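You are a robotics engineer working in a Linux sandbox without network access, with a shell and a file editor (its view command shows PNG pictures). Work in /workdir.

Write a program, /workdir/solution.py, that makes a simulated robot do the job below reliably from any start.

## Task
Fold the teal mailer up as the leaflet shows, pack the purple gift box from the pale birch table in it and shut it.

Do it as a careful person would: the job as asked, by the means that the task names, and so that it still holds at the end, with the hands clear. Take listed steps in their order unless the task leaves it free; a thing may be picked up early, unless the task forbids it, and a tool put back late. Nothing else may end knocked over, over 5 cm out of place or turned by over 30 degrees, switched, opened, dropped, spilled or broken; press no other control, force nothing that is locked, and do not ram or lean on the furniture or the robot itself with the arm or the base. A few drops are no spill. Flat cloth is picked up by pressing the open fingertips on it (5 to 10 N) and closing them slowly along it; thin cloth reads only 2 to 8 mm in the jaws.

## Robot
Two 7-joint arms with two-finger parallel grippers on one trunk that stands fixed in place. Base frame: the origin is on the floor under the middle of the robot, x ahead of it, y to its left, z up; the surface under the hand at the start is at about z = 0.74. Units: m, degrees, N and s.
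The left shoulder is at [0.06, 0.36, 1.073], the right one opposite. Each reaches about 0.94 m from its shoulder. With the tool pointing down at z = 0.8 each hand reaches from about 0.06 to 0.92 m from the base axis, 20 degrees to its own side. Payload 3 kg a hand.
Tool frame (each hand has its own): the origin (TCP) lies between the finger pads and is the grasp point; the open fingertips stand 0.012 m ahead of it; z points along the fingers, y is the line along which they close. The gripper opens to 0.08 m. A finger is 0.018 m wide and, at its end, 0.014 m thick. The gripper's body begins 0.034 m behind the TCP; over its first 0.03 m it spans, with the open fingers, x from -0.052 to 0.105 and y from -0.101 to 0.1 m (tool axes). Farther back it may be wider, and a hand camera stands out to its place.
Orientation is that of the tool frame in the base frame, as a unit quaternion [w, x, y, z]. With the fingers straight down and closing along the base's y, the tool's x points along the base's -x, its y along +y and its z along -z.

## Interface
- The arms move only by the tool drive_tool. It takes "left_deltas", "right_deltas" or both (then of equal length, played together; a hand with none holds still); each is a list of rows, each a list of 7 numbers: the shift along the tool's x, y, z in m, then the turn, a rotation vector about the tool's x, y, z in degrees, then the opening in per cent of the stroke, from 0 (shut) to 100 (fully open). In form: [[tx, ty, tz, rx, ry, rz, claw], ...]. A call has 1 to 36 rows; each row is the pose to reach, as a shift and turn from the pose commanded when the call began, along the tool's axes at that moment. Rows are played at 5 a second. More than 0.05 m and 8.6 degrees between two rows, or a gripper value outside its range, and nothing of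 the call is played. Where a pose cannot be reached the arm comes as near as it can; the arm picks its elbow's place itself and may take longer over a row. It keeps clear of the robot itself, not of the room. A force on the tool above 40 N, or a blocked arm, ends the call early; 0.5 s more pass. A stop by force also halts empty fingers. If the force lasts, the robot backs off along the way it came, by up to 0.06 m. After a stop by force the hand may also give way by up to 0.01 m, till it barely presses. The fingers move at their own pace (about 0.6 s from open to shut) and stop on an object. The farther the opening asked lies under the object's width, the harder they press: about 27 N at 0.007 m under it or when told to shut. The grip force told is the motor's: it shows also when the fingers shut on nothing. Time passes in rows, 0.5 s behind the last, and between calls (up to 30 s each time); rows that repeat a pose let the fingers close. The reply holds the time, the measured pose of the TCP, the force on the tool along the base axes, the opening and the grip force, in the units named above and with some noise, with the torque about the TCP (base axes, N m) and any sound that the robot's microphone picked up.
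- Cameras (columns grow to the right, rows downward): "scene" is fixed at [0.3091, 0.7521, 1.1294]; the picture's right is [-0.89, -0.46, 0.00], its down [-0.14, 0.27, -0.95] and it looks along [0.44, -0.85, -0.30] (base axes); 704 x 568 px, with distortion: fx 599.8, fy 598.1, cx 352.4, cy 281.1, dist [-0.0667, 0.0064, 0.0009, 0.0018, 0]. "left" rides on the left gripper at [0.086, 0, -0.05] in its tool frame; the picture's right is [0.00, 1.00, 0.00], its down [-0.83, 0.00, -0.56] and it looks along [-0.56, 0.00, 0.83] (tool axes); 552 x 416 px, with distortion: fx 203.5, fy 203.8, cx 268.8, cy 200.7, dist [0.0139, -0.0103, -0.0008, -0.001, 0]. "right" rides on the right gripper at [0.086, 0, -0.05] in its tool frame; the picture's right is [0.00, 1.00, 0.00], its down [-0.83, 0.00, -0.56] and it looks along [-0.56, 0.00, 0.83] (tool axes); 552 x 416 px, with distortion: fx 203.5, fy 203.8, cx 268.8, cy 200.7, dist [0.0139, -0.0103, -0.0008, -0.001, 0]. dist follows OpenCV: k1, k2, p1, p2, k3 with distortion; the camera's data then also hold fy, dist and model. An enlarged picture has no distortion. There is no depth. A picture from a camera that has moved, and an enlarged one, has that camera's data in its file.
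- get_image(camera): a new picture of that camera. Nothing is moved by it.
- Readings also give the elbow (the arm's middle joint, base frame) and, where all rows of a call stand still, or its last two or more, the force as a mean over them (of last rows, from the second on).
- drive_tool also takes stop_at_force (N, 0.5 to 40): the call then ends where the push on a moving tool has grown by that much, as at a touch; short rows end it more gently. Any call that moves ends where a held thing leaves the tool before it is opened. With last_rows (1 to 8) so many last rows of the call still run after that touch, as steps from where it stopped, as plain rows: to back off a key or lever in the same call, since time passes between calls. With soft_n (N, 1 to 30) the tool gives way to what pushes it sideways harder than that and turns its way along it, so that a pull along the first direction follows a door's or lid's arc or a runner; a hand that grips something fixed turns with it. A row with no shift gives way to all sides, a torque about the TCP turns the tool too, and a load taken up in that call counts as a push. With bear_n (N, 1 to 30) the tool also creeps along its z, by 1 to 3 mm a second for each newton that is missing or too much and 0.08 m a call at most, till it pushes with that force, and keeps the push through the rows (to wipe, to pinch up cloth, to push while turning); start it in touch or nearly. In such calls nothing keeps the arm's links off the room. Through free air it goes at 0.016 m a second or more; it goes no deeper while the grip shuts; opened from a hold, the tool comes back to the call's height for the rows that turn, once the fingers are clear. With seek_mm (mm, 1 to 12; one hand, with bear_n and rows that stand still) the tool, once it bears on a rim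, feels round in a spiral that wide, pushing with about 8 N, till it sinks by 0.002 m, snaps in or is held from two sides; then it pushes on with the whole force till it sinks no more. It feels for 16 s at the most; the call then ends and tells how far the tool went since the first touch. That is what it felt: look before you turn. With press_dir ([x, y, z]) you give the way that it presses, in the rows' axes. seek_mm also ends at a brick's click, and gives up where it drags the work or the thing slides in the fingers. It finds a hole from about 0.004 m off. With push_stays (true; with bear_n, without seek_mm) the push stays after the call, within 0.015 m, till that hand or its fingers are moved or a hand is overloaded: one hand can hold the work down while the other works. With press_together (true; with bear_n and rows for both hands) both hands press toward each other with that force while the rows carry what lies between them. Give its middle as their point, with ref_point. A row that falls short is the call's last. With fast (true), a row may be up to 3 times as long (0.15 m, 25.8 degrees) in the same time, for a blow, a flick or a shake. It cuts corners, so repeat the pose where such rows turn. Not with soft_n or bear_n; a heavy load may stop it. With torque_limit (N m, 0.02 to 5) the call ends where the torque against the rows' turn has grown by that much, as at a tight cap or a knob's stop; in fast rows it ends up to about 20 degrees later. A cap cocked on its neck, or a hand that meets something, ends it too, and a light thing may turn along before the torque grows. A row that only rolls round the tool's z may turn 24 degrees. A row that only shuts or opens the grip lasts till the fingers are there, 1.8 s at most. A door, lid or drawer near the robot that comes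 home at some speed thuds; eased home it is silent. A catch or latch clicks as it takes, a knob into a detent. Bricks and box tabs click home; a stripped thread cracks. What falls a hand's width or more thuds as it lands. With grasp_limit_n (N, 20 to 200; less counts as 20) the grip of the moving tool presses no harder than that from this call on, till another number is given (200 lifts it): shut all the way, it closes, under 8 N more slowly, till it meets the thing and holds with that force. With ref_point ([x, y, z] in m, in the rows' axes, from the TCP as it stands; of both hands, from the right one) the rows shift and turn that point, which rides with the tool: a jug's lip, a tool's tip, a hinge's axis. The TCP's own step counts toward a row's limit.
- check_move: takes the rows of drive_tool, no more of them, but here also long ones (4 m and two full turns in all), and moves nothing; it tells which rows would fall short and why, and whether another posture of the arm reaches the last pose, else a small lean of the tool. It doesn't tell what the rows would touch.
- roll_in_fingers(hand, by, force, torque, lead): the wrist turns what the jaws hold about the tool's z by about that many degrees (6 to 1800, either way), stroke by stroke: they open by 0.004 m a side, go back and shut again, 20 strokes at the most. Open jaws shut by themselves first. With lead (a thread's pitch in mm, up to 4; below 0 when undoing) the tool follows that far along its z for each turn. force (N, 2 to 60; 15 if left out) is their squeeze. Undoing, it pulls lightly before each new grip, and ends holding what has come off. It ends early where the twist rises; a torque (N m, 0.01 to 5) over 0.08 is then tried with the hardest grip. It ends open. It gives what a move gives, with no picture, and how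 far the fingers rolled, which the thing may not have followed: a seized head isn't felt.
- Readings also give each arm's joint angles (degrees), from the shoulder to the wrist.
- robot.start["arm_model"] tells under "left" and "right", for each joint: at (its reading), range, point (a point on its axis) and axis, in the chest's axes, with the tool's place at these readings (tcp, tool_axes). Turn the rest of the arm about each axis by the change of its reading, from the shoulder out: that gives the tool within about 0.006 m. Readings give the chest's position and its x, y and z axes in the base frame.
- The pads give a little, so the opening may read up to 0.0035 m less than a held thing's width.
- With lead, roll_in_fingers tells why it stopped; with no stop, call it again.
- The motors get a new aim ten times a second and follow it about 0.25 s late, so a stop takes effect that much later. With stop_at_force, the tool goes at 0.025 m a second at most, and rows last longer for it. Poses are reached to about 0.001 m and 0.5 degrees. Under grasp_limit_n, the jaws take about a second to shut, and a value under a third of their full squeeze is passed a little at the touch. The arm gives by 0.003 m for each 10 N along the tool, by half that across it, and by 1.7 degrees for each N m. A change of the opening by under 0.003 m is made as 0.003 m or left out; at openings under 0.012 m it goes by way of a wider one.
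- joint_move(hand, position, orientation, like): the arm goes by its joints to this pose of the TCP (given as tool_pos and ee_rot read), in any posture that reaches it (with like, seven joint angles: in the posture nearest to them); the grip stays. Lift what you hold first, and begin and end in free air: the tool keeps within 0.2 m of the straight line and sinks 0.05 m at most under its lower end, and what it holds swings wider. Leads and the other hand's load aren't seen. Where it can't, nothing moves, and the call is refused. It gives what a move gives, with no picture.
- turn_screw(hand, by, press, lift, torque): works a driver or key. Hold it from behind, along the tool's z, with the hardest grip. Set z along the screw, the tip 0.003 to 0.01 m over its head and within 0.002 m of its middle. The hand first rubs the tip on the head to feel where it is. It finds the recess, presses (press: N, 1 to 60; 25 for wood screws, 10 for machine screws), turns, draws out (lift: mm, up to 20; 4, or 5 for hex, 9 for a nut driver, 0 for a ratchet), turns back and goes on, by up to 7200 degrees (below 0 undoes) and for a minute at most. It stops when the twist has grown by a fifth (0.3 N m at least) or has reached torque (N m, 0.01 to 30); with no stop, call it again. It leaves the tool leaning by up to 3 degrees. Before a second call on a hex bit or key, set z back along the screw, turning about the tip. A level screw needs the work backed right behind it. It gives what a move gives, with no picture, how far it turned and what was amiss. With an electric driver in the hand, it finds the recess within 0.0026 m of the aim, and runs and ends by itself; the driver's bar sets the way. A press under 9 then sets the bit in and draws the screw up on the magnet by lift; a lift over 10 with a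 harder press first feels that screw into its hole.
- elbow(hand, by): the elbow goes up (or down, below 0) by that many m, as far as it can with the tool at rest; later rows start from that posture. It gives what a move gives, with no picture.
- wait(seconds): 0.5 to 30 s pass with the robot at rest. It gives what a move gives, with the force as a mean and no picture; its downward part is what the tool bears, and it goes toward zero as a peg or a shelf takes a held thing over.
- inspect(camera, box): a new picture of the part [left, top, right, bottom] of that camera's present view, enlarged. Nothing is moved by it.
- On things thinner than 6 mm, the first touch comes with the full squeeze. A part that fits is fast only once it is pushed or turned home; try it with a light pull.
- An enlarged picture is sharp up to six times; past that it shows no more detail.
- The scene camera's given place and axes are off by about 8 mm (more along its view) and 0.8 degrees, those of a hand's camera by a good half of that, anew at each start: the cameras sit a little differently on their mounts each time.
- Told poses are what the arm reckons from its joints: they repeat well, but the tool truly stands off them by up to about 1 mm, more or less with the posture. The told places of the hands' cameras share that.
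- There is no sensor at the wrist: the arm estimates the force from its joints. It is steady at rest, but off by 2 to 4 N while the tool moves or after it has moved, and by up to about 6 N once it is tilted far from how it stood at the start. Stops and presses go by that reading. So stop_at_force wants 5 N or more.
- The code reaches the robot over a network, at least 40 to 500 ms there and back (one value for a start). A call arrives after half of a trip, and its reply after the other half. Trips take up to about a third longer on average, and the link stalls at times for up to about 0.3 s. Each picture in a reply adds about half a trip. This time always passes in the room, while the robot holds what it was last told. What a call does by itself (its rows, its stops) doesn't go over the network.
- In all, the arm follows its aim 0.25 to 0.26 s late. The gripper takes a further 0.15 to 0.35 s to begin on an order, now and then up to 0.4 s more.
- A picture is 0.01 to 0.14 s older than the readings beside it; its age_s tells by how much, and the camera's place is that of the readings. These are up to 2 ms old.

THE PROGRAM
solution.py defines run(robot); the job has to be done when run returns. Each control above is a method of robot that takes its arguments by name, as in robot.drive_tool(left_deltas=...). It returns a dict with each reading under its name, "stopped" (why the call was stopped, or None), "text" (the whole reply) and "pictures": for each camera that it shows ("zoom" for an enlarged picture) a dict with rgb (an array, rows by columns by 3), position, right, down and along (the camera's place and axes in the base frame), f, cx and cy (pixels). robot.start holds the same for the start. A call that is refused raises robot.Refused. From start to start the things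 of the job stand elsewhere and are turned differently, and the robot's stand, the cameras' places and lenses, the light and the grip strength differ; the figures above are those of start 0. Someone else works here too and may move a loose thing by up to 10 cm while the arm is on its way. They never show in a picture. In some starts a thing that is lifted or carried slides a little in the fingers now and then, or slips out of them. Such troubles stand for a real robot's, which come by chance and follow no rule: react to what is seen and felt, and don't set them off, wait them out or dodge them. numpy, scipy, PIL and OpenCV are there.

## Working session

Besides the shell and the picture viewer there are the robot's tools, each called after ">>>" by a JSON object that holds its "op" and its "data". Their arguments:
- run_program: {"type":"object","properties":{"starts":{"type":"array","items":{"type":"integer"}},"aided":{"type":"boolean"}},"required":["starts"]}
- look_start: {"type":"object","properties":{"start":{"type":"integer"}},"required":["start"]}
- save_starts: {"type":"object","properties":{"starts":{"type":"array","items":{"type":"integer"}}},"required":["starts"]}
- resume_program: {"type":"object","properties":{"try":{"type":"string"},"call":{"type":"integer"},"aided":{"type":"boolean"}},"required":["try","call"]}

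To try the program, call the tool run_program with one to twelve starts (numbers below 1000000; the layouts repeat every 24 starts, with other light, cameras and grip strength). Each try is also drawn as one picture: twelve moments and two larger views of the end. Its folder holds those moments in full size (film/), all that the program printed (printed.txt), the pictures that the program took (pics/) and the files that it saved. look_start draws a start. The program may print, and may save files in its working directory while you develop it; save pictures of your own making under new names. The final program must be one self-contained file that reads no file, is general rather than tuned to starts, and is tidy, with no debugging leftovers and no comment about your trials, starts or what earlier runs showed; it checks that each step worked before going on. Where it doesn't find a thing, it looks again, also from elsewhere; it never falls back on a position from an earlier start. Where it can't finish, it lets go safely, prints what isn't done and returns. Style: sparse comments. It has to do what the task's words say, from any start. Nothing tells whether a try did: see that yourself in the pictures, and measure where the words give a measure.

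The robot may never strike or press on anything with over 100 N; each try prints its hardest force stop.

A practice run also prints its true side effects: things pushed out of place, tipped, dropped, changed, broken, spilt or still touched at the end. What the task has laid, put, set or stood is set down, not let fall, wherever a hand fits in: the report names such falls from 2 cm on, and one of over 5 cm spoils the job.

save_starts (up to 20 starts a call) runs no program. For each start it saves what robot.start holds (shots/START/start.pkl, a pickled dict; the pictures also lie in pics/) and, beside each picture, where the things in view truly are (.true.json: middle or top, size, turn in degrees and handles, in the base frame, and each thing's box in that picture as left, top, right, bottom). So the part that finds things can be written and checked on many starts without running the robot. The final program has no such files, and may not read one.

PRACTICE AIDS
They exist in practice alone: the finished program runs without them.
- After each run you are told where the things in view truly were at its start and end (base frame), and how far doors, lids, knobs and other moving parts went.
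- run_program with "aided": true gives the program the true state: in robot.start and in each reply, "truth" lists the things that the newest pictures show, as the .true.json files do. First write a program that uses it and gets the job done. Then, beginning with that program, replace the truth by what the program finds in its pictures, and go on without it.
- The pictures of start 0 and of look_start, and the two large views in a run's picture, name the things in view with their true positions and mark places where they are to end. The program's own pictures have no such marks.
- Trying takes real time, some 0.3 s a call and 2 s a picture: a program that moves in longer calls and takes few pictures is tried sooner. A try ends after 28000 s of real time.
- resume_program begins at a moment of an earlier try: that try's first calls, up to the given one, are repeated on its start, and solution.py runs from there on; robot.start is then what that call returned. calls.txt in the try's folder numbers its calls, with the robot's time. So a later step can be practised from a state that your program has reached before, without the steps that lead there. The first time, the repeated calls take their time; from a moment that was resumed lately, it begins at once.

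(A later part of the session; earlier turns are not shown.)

```bash
cd /workdir; cat src/b_vision.py
```

```text
# The blank: each panel has its parent, a point and the direction of its crease, and its flat outline.
BASE_X, BASE_Y, WALL, CARD = 0.0857, 0.051, 0.0441, 0.002
LID_HINGE = vec(0, 0.0516, 0.0445)
LID_LENGTH, LID_X, WING, TUCK = 0.0995, 0.078, 0.035, 0.038
GIFT = vec(0.089, 0.051, 0.021)


def mirrored(half):
    return half + [(-x, y) for x, y in half[::-1] if x]


def strip(start, end, start_width, end_width):
    return [(start, -start_width), (end, -end_width), (end, end_width), (start, start_width)]


def blank_panels():
    ear = [(0.0835, 0.0945), (0.1055, 0.093), (0.131, 0.078), (0.131, 0.0577), (0.1267, 0.0537), (0.0835, 0.0537)]
    wing = [(0.078, 0.0965), (0.087, 0.1), (0.095, 0.107), (0.102, 0.117), (0.113, 0.138), (0.113, 0.177), (0.078, 0.189)]
    notch = [(0.011 * cos(a), -0.096 + 0.011 * sin(a)) for a in (0, 45, 90)]
    corner = [(0.0488 + 0.024 * cos(a), 0.208 + 0.024 * sin(a)) for a in (0, 22.5, 45, 67.5, 90)]
    panels = {
        "base": (None, (0, 0), X, strip(-BASE_X, BASE_X, BASE_Y, BASE_Y)),
        "front": ("base", (0, -BASE_Y), -X, mirrored([(0.0845, -BASE_Y), (0.0845, -0.096)] + notch)),
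        "back": ("base", (0, BASE_Y), X, mirrored([(0.0845, BASE_Y), (0.0845, 0.0945)])),
        "lid": ("back", (0, 0.0945), X, mirrored([(LID_X, 0.0945), (LID_X, 0.194)])),
        "tuck": ("lid", (0, 0.194), X, mirrored([(0.0728, 0.194)] + corner)),
    }
    for side, name in HANDS.items():
        for part, parent, crease, outline in (
            ("front ear", "front", 0.0835, [(x, -y) for x, y in ear]),
            ("back ear", "back", 0.0835, ear),
            ("wing", "lid", LID_X, wing),
            ("outer", "base", BASE_X, strip(BASE_X, 0.1298, 0.052, 0.052)),
            ("top", name + " outer", 0.1298, strip(0.1298, 0.1345, 0.05, 0.049)),
            ("inner", name + " top", 0.1345, strip(0.1345, 0.1776, 0.049, 0.046)),
        ):
            panels[f"{name} {part}"] = parent, (side * crease, 0), -side * Y, [(side * x, y) for x, y in outline]
    return {name: (parent, vec(*point, CARD / 2), axis, np.c_[outline, np.full(len(outline), CARD / 2)])
            for name, (parent, point, axis, outline) in panels.items()}


PANELS = blank_panels()
CREASES = [name for name in PANELS if name != "base"]
PLACE = ["x", "y", "yaw"]
MOUNT = {hand: [f"{hand} camera {i}" for i in range(6)] for hand in HANDS.values()}


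def frame_of(state):
    return Frame(*(state[key] for key in PLACE))


def rodrigues(vector):
    return cv2.Rodrigues(np.radians(vector))[0]


def mailer_faces(state):
    """Each panel's outline and its half thickness, as a vector along its normal."""
    frame = frame_of(state)
    placed, faces = {None: (frame.axes, frame.origin)}, []
    for name, (parent, point, axis, outline) in PANELS.items():
        spin, shift = placed[parent]
        fold = rodrigues(axis * state.get(name, 0.0))
        spin, shift = placed[name] = spin @ fold, shift + spin @ (point - fold @ point)
        faces.append((outline @ spin.T + shift, spin[:, 2] * CARD / 2))
    return faces


def gift_faces(state):
    foot = vec((-1, -1, 0), (1, -1, 0), (1, 1, 0), (-1, 1, 0)) * GIFT / 2
    low = frame_of(state).point(foot) + Z * state.get("lift", 0.0)
    high = low + Z * GIFT[2]
    return [(high, 0 * Z)] + [(np.array([low[i - 1], low[i], high[i], high[i - 1]]), 0 * Z) for i in range(4)]


def corners_of(faces):
    return np.vstack([corners for corners, _ in faces])


def hand_parts(opening):
    """Corner points of the fingers and of the gripper's body, in the tool frame."""
    sections = ((0.012, -0.002, 0.017, 0.014), (0.014, -0.002, 0.03, -0.025), (0.014, 0, 0.05, -0.04))
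    finger = vec(*[(x * half, opening / 2 + y, z) for half, *ys, z in sections for x in (-1, 1) for y in ys])
    return finger, finger * vec(1, -1, 1), vec(*[(x, y, z) for x, z in ((-0.02, -0.03), (0.02, -0.06)) for y in (-0.2, 0.2)])


def tealness(rgb):
    red, green, blue = np.moveaxis(rgb, -1, 0)
    return (0.5 * (green + blue) - red) / (0.5 * (green + blue) + red + 16) - 0.06


def purpleness(rgb):
    red, green, blue = np.moveaxis(rgb, -1, 0)
    return (np.minimum(red, blue) - green) / (np.minimum(red, blue) + green + 16) - 0.03


def mailerness(rgb):
    """Teal, leaving open what lies behind the gift."""
    return np.where(purpleness(rgb) > 0, np.nan, tealness(rgb))


def birchness(rgb):
    return np.where(tealness(rgb) < -0.04, 1.3 * rgb[..., 1] - rgb[..., 2], np.nan)


def sample(image, pixels):
    pixels = np.float32(pixels)
    return cv2.remap(image, pixels[..., 0], pixels[..., 1], cv2.INTER_LINEAR, borderValue=[np.nan] * 3)


class View:
    """A hand camera's picture. A state may hold corrections to the camera's mount, in the tool's axes."""

    def __init__(self, picture, hand, pose):
        self.rgb = cv2.GaussianBlur(np.float32(picture["rgb"]), (0, 0), 0.7)
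        self.hand, self.tcp, self.tool = hand, pose[0], pose[1]
        self.centre = vec(*picture["position"])
        self.axes = vec(picture["right"], picture["down"], picture["along"])
        self.focal = vec(picture["f"], picture.get("fy", picture["f"]))
        self.middle = vec(picture["cx"], picture["cy"])
        self.lens = picture.get("dist", np.zeros(5))
        self.size = vec(*self.rgb.shape[1::-1])
        for part in hand_parts(pose[2]):
            hidden = cv2.convexHull(np.int32(self.project(self.tcp + part @ self.tool.T, {})))
            cv2.fillConvexPoly(self.rgb, hidden, [np.nan] * 3)

    def camera(self, state):
        error = vec(*(state.get(key, 0.0) for key in MOUNT[self.hand]))
        return self.centre + self.tool @ error[:3], self.axes @ rodrigues(self.tool @ error[3:]).T

    def project(self, points, state):
        centre, looking = self.camera(state)
        seen = (points - centre) @ looking.T
        x, y = np.moveaxis(np.clip(seen[..., :2] / np.maximum(seen[..., 2:], 1e-3), -1.7, 1.7), -1, 0)
        k1, k2, p1, p2, k3 = self.lens
        r2 = np.minimum(x * x + y * y, 3)
        radial = 1 + r2 * (k1 + r2 * (k2 + r2 * k3))
        bent = np.stack([x * radial + 2 * p1 * x * y + p2 * (r2 + 2 * x * x),
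                         y * radial + 2 * p2 * x * y + p1 * (r2 + 2 * y * y)], -1)
        return bent * self.focal + self.middle

    def outlines(self, faces, state):
        """The faces' corners on the side that the camera sees."""
        return [corners + half * np.sign(half @ (self.centre - corners[0])) for corners, half in faces]

    def paint(self, faces, state, scale=1.0):
        canvas = np.zeros(np.int32(self.size[::-1] * scale), np.uint8)
        outlines = self.outlines(faces, state)
        pixels = np.int32(((self.project(np.vstack(outlines), state) + 0.5) * scale - 0.5) * 16)
        for polygon in np.split(pixels, np.cumsum([len(o) for o in outlines[:-1]])):
            cv2.fillPoly(canvas, [polygon], 1, shift=4)
        return canvas


class Tracker:
    """Fits the outline of a thing to the pixels of its colour in some views."""

    COARSE = 0.25

    def __init__(self, faces, colour, views):
        self.faces, self.views = faces, views
        self.scores = [np.float32(colour(view.rgb)) for view in views]
        self.signs = [cv2.resize(np.nan_to_num(np.sign(score)), tuple(np.int32(view.size * self.COARSE)), interpolation=cv2.INTER_AREA)
                      for score, view in zip(self.scores, views)]

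    def overlap(self, state):
        faces = self.faces(state)
        return sum(float((view.paint(faces, state, self.COARSE) * signs).sum()) for view, signs in zip(self.views, self.signs))

    def cover(self, state):
        """The share of the thing's area that has its colour, apart from lettering."""
        faces = self.faces(state)
        seen = np.concatenate([cv2.morphologyEx(signs, cv2.MORPH_CLOSE, np.ones((5, 5)))[view.paint(faces, state, self.COARSE) > 0]
                               for view, signs in zip(self.views, self.signs)])
        return (seen > 0).sum() / max(np.count_nonzero(seen), 1)

    def search(self, state, steps):
        """Climb towards the best overlap, one value at a time, with shrinking steps."""
        best = self.overlap(state)
        for scale in (1, 1, 0.5, 0.25):
            for key, step in steps.items():
                for trial in [{**state, key: state[key] + step * scale * n} for n in (-1, 1, -2, 2)]:
                    score = self.overlap(trial)
                    if score > best + 1:
                        best, state = score, trial
        return state

    def _edges(self, view, score, state, reach):
        """Points on the outline, with the way out of it and how far that way the colour ends."""
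        faces = self.faces(state)
        outlines = view.outlines(faces, state)
        corners = np.vstack(outlines)
        pixels = view.project(corners, state)
        first, mixes, normals = 0, [], []
        for outline in outlines:
            index = first + np.arange(len(outline))
            first += len(outline)
            sense = np.sign(cv2.contourArea(np.float32(pixels[index]), True))
            for a, b in zip(index, np.roll(index, -1)):
                along = pixels[b] - pixels[a]
                count = int(norm(corners[b] - corners[a]) / 0.004) if norm(along) > 5 else 0
                for t in (np.arange(count) + 0.5) / max(count, 1):
                    mixes.append((a, b, t))
                    normals.append(sense * vec(along[1], -along[0]) / norm(along))
        (a, b, t), normals = np.array(mixes).T, np.array(normals)
        blend = np.zeros((len(t), len(corners)))
        blend[np.arange(len(t)), np.int32(a)], blend[np.arange(len(t)), np.int32(b)] = 1 - t, t
        points = blend @ corners
        pixels = view.project(points, state)
        metre = view.focal[0] / np.maximum((points - view.centre) @ view.axes[2], 0.02)

        def across(image, offsets):
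            return sample(image, pixels[:, None] + normals[:, None] * (offsets * metre[:, None])[..., None])

        canvas = np.float32(view.paint(faces, state))
        rim = (across(canvas, vec(0.0025, 0.004, 0.006)) < 0.5).all(1) & (across(canvas, vec(-0.002, -0.004)) > 0.5).all(1)
        offsets = np.linspace(-reach, reach, 41)
        values = across(score, offsets)
        rim &= np.isfinite(values).all(1)
        inside, outside = values[:, :-1], values[:, 1:]
        with np.errstate(invalid="ignore", divide="ignore"):
            ends = np.where((inside > 0) & (outside <= 0), offsets[:-1] + inside / (inside - outside) * reach / 20, np.inf)
        gaps = ends[np.arange(len(ends)), np.abs(ends).argmin(1)]
        found = rim & np.isfinite(gaps)
        targets = pixels[found] + normals[found] * (gaps * metre)[found, None]
        return blend[found], normals[found] / metre[found, None], targets

    def refine(self, state, spreads):
        """Least squares on the outline; the spreads tell which values may change, and by about how much."""
        keys, spread = list(spreads), vec(*spreads.values())
        change = np.zeros(len(keys))

        def changed(by):
            return {**state, **{key: state.get(key, 0.0) + value for key, value in zip(keys, by * spread)}}

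        for reach in (0.012, 0.008, 0.005, 0.003, 0.003):
            edges = [self._edges(view, score, changed(change), reach) for view, score in zip(self.views, self.scores)]

            def misses(by):
                trial = changed(by)
                faces = self.faces(trial)
                return np.concatenate([
                    ((view.project(blend @ np.vstack(view.outlines(faces, trial)), trial) - targets) * normals).sum(1)
                    for view, (blend, normals, targets) in zip(self.views, edges)]) / 0.002

            miss = misses(change)
            slope = np.column_stack([(misses(change + 0.01 * unit) - miss) / 0.01 for unit in np.eye(len(keys))])
            step = np.zeros(len(keys))
            for _ in range(5):
                weight = 1 / (1 + ((miss + slope @ step) * 0.002 / (reach / 4)) ** 2)
                step = -np.linalg.solve(slope.T * weight @ slope + np.eye(len(keys)), slope.T * weight @ miss + change)
            change = change + step
        return changed(change)


def locked_creases(state):
    """The creases that an upright side wall holds at right angles."""
    locked = [hand for hand in HANDS.values() if state[hand + " outer"] > 70]
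    return [f"{hand} {part}" for hand in locked for part in ("top", "inner", "front ear", "back ear")] + ["front", "back"] * bool(locked)


def loose_creases(state, changed):
    """The creases that can be seen and may have moved."""
    fast = locked_creases(state) + ["front", "back"] * any(state[hand + " outer"] > 20 for hand in HANDS.values())
    return [crease for crease in CREASES if (crease in changed or crease == "lid" and state["back"] > 20) and crease not in fast]


def fit_mailer(views, guesses, changed):
    """The state that fits best, starting from some guesses, and how well it fits."""
    tracker = Tracker(mailer_faces, mailerness, views)
    found = [tracker.search(guess, {"x": 0.006, "y": 0.006, "yaw": 3, **dict.fromkeys(loose_creases(guess, changed), 8)}) for guess in guesses]
    best = max(({**state, **dict.fromkeys(locked_creases(state), 89.0)} for state in found), key=tracker.overlap)
    state = tracker.refine(best, {"x": 0.01, "y": 0.01, "yaw": 3, **dict.fromkeys(loose_creases(best, changed), 6)})
    return state, tracker.cover(state)


class Plan:
    """The table as seen from straight above, put together from some views."""

    CELL = 0.002
    XS, YS = np.arange(0.3, 1.05, CELL), np.arange(-0.65, 0.75, CELL)

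    def __init__(self, views, state, height=0.0):
        self.points = np.stack([*np.meshgrid(self.XS, self.YS, indexing="ij"), np.full((len(self.XS), len(self.YS)), TABLE + height)], -1)
        self.layers = np.array([sample(view.rgb, view.project(self.points, state)) for view in views])

    def share(self, test):
        """In which part of the views that show a place it passes a test."""
        with np.errstate(invalid="ignore"):
            return test(self.layers).sum(0) / np.maximum(np.isfinite(self.layers[..., 0]).sum(0), 1)

    def patches(self, mask, smallest):
        """The points of each connected patch, largest first."""
        count, labels, stats, _ = cv2.connectedComponentsWithStats(cv2.morphologyEx(np.uint8(mask), cv2.MORPH_CLOSE, np.ones((5, 5))))
        areas = stats[:, cv2.CC_STAT_AREA] * self.CELL ** 2
        return [self.points[labels == i] for i in sorted(range(1, count), key=lambda i: -areas[i]) if areas[i] > smallest]

    def near_edge(self, behind):
        """A frame on the table's near edge, with x pointing onto the table."""
        birch = birchness(self.layers)
        columns = np.abs(self.YS - 0.05) < 0.35
        rise = (birch[:, 4:] - birch[:, :-4])[:, self.XS[2:-2] < behind][:, :, columns]
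        rise = np.float32(np.nan_to_num(np.clip(rise, 0, 80)).mean(0))
        best = []
        for slope in np.arange(-0.15, 0.151, 0.005):
            rows = np.arange(len(rise))[:, None] + slope * self.YS[columns] / self.CELL
            score = np.nan_to_num(sample(rise, np.stack(np.broadcast_arrays(np.arange(rise.shape[1]), rows), -1))).mean(1)
            top = np.flatnonzero(score > 0.6 * score.max())
            top = top[np.abs(top - score.argmax()) < 4]
            best.append((score.max(), np.average(self.XS[2:][top], weights=score[top] + 1e-9), slope))
        strength, x, slope = max(best)
        return Frame(x, 0, -np.degrees(np.arctan(slope))) if strength > 10 else None

    def room(self, edge):
        """A function that tells how far a point is from other things and from the table's far and side edges."""
        depth, along, _ = np.moveaxis(edge.local(self.points), -1, 0)
        near = (np.abs(depth - 0.1) < 0.08) & (np.abs(along) < 0.3)
        clear = cv2.dilate(np.uint8(self.share(lambda rgb: np.fmax(tealness(rgb), purpleness(rgb)) > 0) > 0), np.ones((7, 7))) > 0
        clear |= depth < 0.02
        for rgb in self.layers:
            birch, tint = birchness(rgb), rgb / (rgb.sum(-1, keepdims=True) + 1)
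            usual = near & np.isfinite(birch)
            alike = np.linalg.norm(tint - np.median(tint[usual], 0), axis=-1) < 0.035
            clear |= alike & (birch > 0.62 * np.median(birch[usual])) | (rgb[..., 1] > 235) & (rgb[..., 2] > 160)
        clear = cv2.morphologyEx(np.uint8(clear), cv2.MORPH_CLOSE, np.ones((7, 7)))
        distance = cv2.distanceTransform(clear, cv2.DIST_L2, 5) * self.CELL
        return lambda point: distance[np.abs(self.XS - point[0]).argmin(), np.abs(self.YS - point[1]).argmin()]
```

```bash
cd /workdir; sed -n 1,330p src/c_job.py
```

```text
# Hand poses, in the mailer's frame.
def on_card(x, y, tool, opening=0.0):
    return touching(vec(x, y, CARD), tool, OUTER_TIP, opening)


def on_side_wall(side, x, y, z, tool, opening=0.0):
    return touching(vec(side * x, y, z), tool, Z * TIP, opening)


def behind(hinge, out, angle, radius, tool, part=INNER_TIP):
    """A part of the hand against the underside of a flap that is raised by an angle."""
    return touching(hinge + swing(out, Z, angle) * radius + swing(out, Z, angle - 90) * CARD / 2, tool, part)


def lifting(hinge, out, angle, length, lean):
    """The finger's flank lifts a flap by its edge, until the fingertip can take over."""
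    tool = leaning(out, lean)
    if angle + lean > 90:
        return behind(hinge, out, angle, length - 0.008, tool)
    return touching(hinge + swing(out, Z, angle) * length + tool[:, 2] * 0.008, tool, INNER_TIP)


def behind_ear(side, end, wall, angle, height, gap=0.0):
    out, back = X * side, Y * end
    inward = swing(back, Z, wall + 90)
    point = (out * 0.0835 + back * BASE_Y + Z * CARD / 2 + swing(back, Z, wall) * height
             + swing(out, inward, angle) * 0.036 + swing(out, inward, angle - 90) * (CARD / 2 + gap))
    heading = np.clip(angle - 25, -10, 85 if end > 0 else 65)
    tool = leaning(swing(out, -back, heading), 22)
    return touching(point, tool, INNER_TIP + Y * FINGER * np.sign(tool[:, 1] @ swing(out, -back, heading + 90)))


def astride(side, x, z, lean, opening):
    return vec(side * x, -0.005, z), axes(swing(X * side, Z, 270 - lean), -Y), opening


def rolling(side, wall, roll, lean, radius=0.036, opening=0.03):
    """The inner finger of an open hand on the side flap, whose end is rolled over the outer wall."""
    flap = wall + roll
    steps = ((wall, WALL), (wall + roll / 2, 0.0047), (flap, radius), (flap - 90, CARD / 2), (270 - lean, -TIP),
             (-lean, opening / 2 + (FINGER if flap + lean <= 180 else 0)))
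    x, _, z = vec(BASE_X, 0, CARD / 2) + sum(swing(X, Z, angle) * length for angle, length in steps)
    return astride(side, x, z, lean, opening)


def rolling_up(side, wall):
    """From a flap that is raised but still straight to an upright wall with its end rolled over."""
    return ([rolling(side, angle, 0, 30) for angle in np.linspace(wall, 90, 12)]
            + [rolling(side, 90, roll, np.interp(roll, [0, 70], [30, 15])) for roll in np.linspace(0, 74, 11)]
            + [rolling(side, 90, roll, np.interp(roll, [76, 130], [15, 0]), np.interp(roll, [76, 115], [0.0225, 0.026]))
               for roll in np.linspace(76, 116, 8)])


def righting(side):
    """The same for a flap that has sprung back half rolled: the outer finger pushes its corner."""
    def at(wall, lean, opening):
        x, _, z = X * (BASE_X + CARD / 2) + swing(X, Z, wall) * WALL - swing(X, Z, -lean) * opening / 2
        return astride(side, x, z + 0.003, lean, opening)

    return ([at(wall, 28, 0.08) for wall in np.linspace(35, 90, 10)] + [at(90, 28, opening) for opening in np.linspace(0.08, 0.031, 9)]
            + [at(90, lean, 0.031) for lean in np.linspace(28, 4, 7)])


def closing_wall(side):
    """The jaws close on the double wall while the inner finger slides down it."""
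    poses = []
    for t in np.linspace(0, 1, 14):
        roll, lean, radius = 122 + 52 * t, 2 - 12 * t, 0.028 + 0.008 * t
        poses.append(rolling(side, 90, roll, lean, radius, min(0.03, 0.0065 + radius * sin(roll) - 0.018 * sin(lean))))
    return poses


def bearing(side, z, opening):
    """Astride the double wall and tipped, so that the palm meets its top before the fingers meet the base."""
    return vec(side * 0.0833, 0, z), turn(X * 22) @ axes(-Z, -Y), opening


def lid_way(angle):
    """The direction of a lid that is tipped from upright towards the front."""
    return swing(Z, -Y, angle)


def behind_lid(point, lean, opening):
    """The tip of the rear finger's pad at a point."""
    return touching(point + lid_way(lean + 90) * opening / 2, axes(-lid_way(lean), X), Z * TIP, opening)


class LidFlap:
    """A wing or the tuck flap, folded between the jaws: the rear finger pushes it over onto the lid."""

    def __init__(self, hand, hinge, out, inward, length, tool):
        self.hand, self.hinge, self.out, self.inward, self.length, self.tool = hand, hinge, out, inward, length, tool

    def jaws(self, along, pad, opening=0.034):
        return touching(self.hinge + self.out * along + self.inward * (pad - opening / 2), self.tool, OUTER_TIP, opening)

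    def bending(self, most):
        poses = []
        for angle in np.linspace(95, most, 10):
            radius = self.length - np.interp(angle, [90, 150], [0.011, 0.008])
            pad = radius * sin(angle) + CARD / 2
            poses.append(self.jaws(radius * cos(angle), pad, pad + np.interp(angle, [100, 140], [0.0095, 0.002])))
        return poses

    def flattened(self):
        return self.jaws(0.006 - self.length, CARD, 0)

    def leaving(self, along):
        return [self.jaws(along, 0.037, 0.04), self.jaws(along + 0.02, 0.046, 0.048), self.jaws(0.035, 0.046, 0.048)]


def wing_flap(side, lid):
    out, up = X * side, lid_way(lid)
    return LidFlap(HANDS[side], LID_HINGE + out * LID_X + up * 0.047, out, lid_way(lid + 90), WING, axes(-swing(up, out, 66), -out))


def tuck_flap():
    return LidFlap("right", LID_HINGE + Z * LID_LENGTH - X * 0.015, Z, -Y, TUCK, axes(-swing(Z, X, 15), X))


OVERVIEWS = [(0.52, 0.26), (0.6, 0.34), (0.44, 0.2)]
RESTING = {"front": 84, "back": 77}
BLANK_MIDDLE = vec(0, 0.05, 0)
DRAG_SPOTS = [vec(side * x, y, CARD) for side in HANDS for x, y in (
    (0.155, 0), (0.11, 0), (0.105, 0.072), (0.105, -0.072), (0.045, -0.07), (0.08, 0.155), (0.035, 0.205), (0.04, 0.1), (0.02, 0.03))]
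DRAG_TOOLS = {hand: [turn(-Y * lean) @ leaning(-Y * side, 8.5) for lean in (0, 15)] for side, hand in HANDS.items()}


class Job:
    def __init__(self, robot):
        self.robot, self.arms = robot, Arms(robot)
        self.start_views = {hand: View(robot.start["pictures"][hand], hand, self.arms.aim[hand]) for hand in HANDS.values()}
        self.state = dict.fromkeys(CREASES, 0.0)
        self.gift = self.room = self.station = self.parking = None

    @property
    def box(self):
        return frame_of(self.state)

    @property
    def lid(self):
        return self.state["back"] + self.state["lid"] - 90

    @property
    def viewpoints(self):
        return {hand: self.station.pose((vec(0.04, -side * 0.25, 0.3), leaning(swing(-X, -Y * side, 60), 20), 0.08))
                for side, hand in HANDS.items()}

    # Looking

    def view(self, hand, points=None):
        """A picture from a hand's camera, enlarged on some points if there are any."""
        pose, start = self.arms.measured(hand), self.start_views[hand]
        if points is None:
            return View(self.robot.get_image(camera=hand)["pictures"][hand], hand, pose)
        pixels = start.project(start.tcp + (points - pose[0]) @ pose[1] @ start.tool.T, self.state)
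        size = start.size * min(1, ((np.ptp(pixels, axis=0) + 36) / start.size).max())
        corner = np.clip((pixels.min(0) + pixels.max(0) - size) / 2, 0, start.size - size)
        box = [int(value) for value in (*corner, *(corner + size))]
        return View(self.robot.inspect(camera=hand, box=box)["pictures"]["zoom"], hand, pose)

    def views(self, points=None):
        return [self.view(hand, points) for hand in HANDS.values()]

    def overview(self, ahead, aside):
        """Pictures of the whole table, taken with the fingers straight down."""
        self.arms.retire({hand: (vec(ahead, 0.04 - side * aside, TABLE + 0.29), axes(-Z, -X), 0.0) for side, hand in HANDS.items()})
        return self.views()

    def find(self, views, faces, colour, area, state):
        """Search the table for a thing by its colour and outline; None if it is not there."""
        plan, tracker = Plan(views, state), Tracker(faces, colour, views)
        middle = corners_of(faces({**state, "x": 0, "y": 0, "yaw": 0})).mean(0)
        guesses = [{**state, **dict(zip(PLACE, (*(patch.mean(0) - turn(Z * yaw) @ middle)[:2], yaw)))}
                   for patch in plan.patches(plan.share(lambda rgb: colour(rgb) > 0) > 0.4, area)[:2] for yaw in range(0, 360, 10)]
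        if not guesses:
            return None
        found = [tracker.search(guess, {"x": 0.01, "y": 0.01, "yaw": 5}) for guess in sorted(guesses, key=tracker.overlap)[-3:]]
        return tracker.refine(max(found, key=tracker.overlap), {"x": 0.02, "y": 0.02, "yaw": 10})

    def survey(self):
        """Find the blank, the gift and the table's edge, and choose where to work."""
        views = []
        for place in OVERVIEWS:
            views += self.overview(*place)
            plan, blank = Plan(views, self.state), self.find(views, mailer_faces, tealness, 0.015, self.state)
            self.gift = self.find(views, gift_faces, purpleness, 0.0015, {})
            edge = blank and plan.near_edge(frame_of(blank).point(BLANK_MIDDLE)[0])
            if edge and self.gift:
                break
        else:
            raise Unfinished("the mailer, the gift box or the table's edge was not found")
        self.state, self.room = blank, plan.room(edge)
        self.station = max((edge.child(0, y, 0) for y in np.arange(0, 0.17, 0.01)),
                           key=lambda frame: min(self.room(frame.point(vec(0.1, 0.05, 0))), 0.21))
        self.parking = max((self.station.child(0.075, y, -90) for y in np.arange(-0.38, -0.3, 0.01)),
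                           key=lambda frame: min(self.room(frame.origin), 0.08))

    def calibrate(self):
        """Learn how the cameras sit on the hands from several views of the flat blank, then measure the edge again."""
        outline, views, wide = corners_of(mailer_faces(self.state)), [], []
        for side, hand in HANDS.items():
            for yaw in (115, 60, 0):
                towards = swing(-X, -Y * side, yaw)
                self.arms.go(hand, (self.box.point(BLANK_MIDDLE) + towards * 0.08 - Y * side * 0.08 + Z * 0.25, axes(-Z, towards), 0.08))
                views.append(self.view(hand, outline))
            wide.append(self.view(hand))
            self.arms.retire(self.viewpoints)
        mounts = {key: spread for keys in MOUNT.values() for key, spread in zip(keys, [0.005] * 3 + [0.7] * 3)}
        tracker = Tracker(mailer_faces, tealness, views + self.views(outline))
        self.state = tracker.refine(self.state, {"x": 0.01, "y": 0.01, "yaw": 2, **mounts})
        edge = Plan(wide, self.state).near_edge(self.station.origin[0] + 0.03)
        if edge:
            self.station = edge.child(0, edge.local(self.station.origin)[1], 0)

    def look(self, expected):
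        """Measure the mailer again after a step that should have changed it as expected, but may have done so only in part."""
        try:
            self.arms.retire(self.viewpoints)
        except Setback:
            self.back_off()
            self.arms.retire(self.viewpoints)
        guesses = [{**self.state, **{key: value + (self.state[key] - value) * t for key, value in expected.items()}} for t in (0, 0.45, 1)]
        for place in (None, *OVERVIEWS[:2]):
            if place:
                views = self.overview(*place)
                guesses = [self.find(views, mailer_faces, tealness, 0.008, guess) or guess for guess in guesses]
                self.arms.retire(self.viewpoints)
            state, cover = fit_mailer(self.views(corners_of([face for guess in guesses for face in mailer_faces(guess)])), guesses, expected)
            if cover > 0.85:
                self.state = state
                return
        raise Unfinished("the mailer was lost from sight")

    def look_for_gift(self, views):
        self.gift = self.find(views, gift_faces, purpleness, 0.0015, {**self.state, "lift": 0.0})

    # Common moves

    def play(self, hand, poses, **options):
        return self.arms.go(hand, *map(self.box.pose, poses), **options)

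    def reach(self, hand, pose):
        self.arms.go(hand, *self.arms.over_to(hand, self.box.pose(pose)))

    def hold(self, hand, pose, depth):
        self.reach(hand, shifted(pose, Z * 0.005))
        self.play(hand, [shifted(pose, -Z * depth)], step=0.002)
        if self.arms.force(hand)[2] < 3:
            raise Setback("the holding hand met nothing")

    def hold_base(self, side, x, y):
        self.hold(HANDS[side], (vec(side * x, y, CARD + TIP), axes(-Z, -Y), 0.0176), 0.004)

    def holds_gift(self):
        return self.arms.gripping("right") and abs(self.arms.opening("right") - GIFT[1]) < 0.006

    def back_off(self):
        """Put down what is held, let go and draw both hands back along their fingers."""
        if self.holds_gift():
            with suppress(Setback):
                self.arms.go("right", shifted(self.arms.aim["right"], Z * (TABLE + 0.017 - self.arms.aim["right"][0][2])),
                             step=0.005, stop_at_force=10)
        for hand in reversed(HANDS.values()):
            with suppress(Setback):
                if self.arms.aim[hand][0][2] < TRAVEL_Z - 0.02:
                    if self.arms.opening(hand) > 0.001:
                        self.arms.grip(hand, min(0.08, self.arms.opening(hand) + 0.012), grasp_limit_n=200)
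                    self.arms.go(hand, shifted(self.arms.aim[hand], self.arms.aim[hand][1][:, 2] * -0.05), step=0.01)

    def achieve(self, what, step, expected, done, tries=3):
        """Repeat a step until the pictures show that it worked."""
        for attempt in range(tries):
            try:
                foreseen = step(attempt)
            except Setback as setback:
                print(f"Setback while trying to {what}: {setback}")
                self.back_off()
                foreseen = None
            self.look(foreseen or expected)
            if done():
                return
        raise Unfinished(f"could not {what}")

    def fold(self, what, step, angles):
        """A folding step: each crease has its usual angle and, if it is to be checked, the least that will do."""
        self.achieve(what, step, {crease: angle[0] for crease, angle in angles.items()},
                     lambda: all(self.state[crease] > angle[-1] for crease, angle in angles.items() if len(angle) > 1))

    # Moving things about

    def stroke(self, contacts, middle, shift, spin, depth=0.003):
        """Drag what lies under the fingertips; each hand's contact is a point and the tool's axes."""
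        def at(hand, t, height):
            point, tool = contacts[hand]
            return standing(middle + shift * t + turn(Z * spin * t) @ (point - middle) + Z * height, tool)

        self.arms.move({hand: self.arms.over_to(hand, at(hand, 0, 0.004)) for hand in contacts})
        self.arms.move({hand: [at(hand, 0, -depth)] for hand in contacts}, step=0.002)
        count = int((norm(shift) + 0.003 * abs(spin)) / 0.008) + 1
        self.arms.move({hand: [at(hand, t, -depth) for t in np.arange(1, count + 1) / count] for hand in contacts})

    def drag_tracks(self, hand, middle, shift, spin):
        """The points on the blank that a hand can follow over the table, as their start, middle and end, each with a tool."""
        for spot in DRAG_SPOTS:
            track = np.array([middle + shift * t + turn(Z * spin * t) @ (self.box.point(spot) - middle) for t in (0, 0.5, 1)])
            tools = [tool for tool in DRAG_TOOLS[hand] if all(within_reach(hand, standing(point, tool)) for point in track)]
            if tools and self.station.local(track)[:, 0].min() > 0.02:
                yield track, tools[0]

    def drag_contacts(self, middle, shift, spin):
        """Where the hands press for a stroke: far apart, or with one hand alone if there is no turn to make."""
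        tracks = {hand: list(self.drag_tracks(hand, middle, shift, spin)) for hand in HANDS.values()}
        pairs = [{"left": (left[0], left_tool), "right": (right[0], right_tool)} for left, left_tool in tracks["left"]
                 for right, right_tool in tracks["right"] if (left - right)[:, 1].min() > 0.17]
        if pairs or spin:
            return max(pairs, key=lambda p: norm(p["left"][0] - p["right"][0]) - norm(p["left"][0] + p["right"][0] - 2 * middle), default=None)
        spot, hand, tool = min(((track[0], hand, tool) for hand in tracks for track, tool in tracks[hand]),
                               key=lambda one: norm(one[0] - middle - shift * 0.4), default=[None] * 3)
        return hand and {hand: (spot, tool)}

    def drag_blank(self, goal):
        """One stroke towards the goal; large turns are made well on the table. Returns the place that it should lead to."""
        middle, spin = self.box.point(BLANK_MIDDLE), wrap(goal.yaw - self.box.yaw)
        shift = goal.point(BLANK_MIDDLE) - middle
        if abs(spin) > 20:
            shift += goal.axes[:, 0] * 0.07
            spin *= norm(shift) < 0.05
        shift, spin = shift * min(1.12, 0.1 / norm(shift)), np.clip(spin * 1.2, -42, 42)
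        for shift, spin in ((shift, spin), (shift * 0.6, spin * 0.6), (shift * 0.35, spin * 0.35), (shift, 0), (shift * 0.5, 0)):
```

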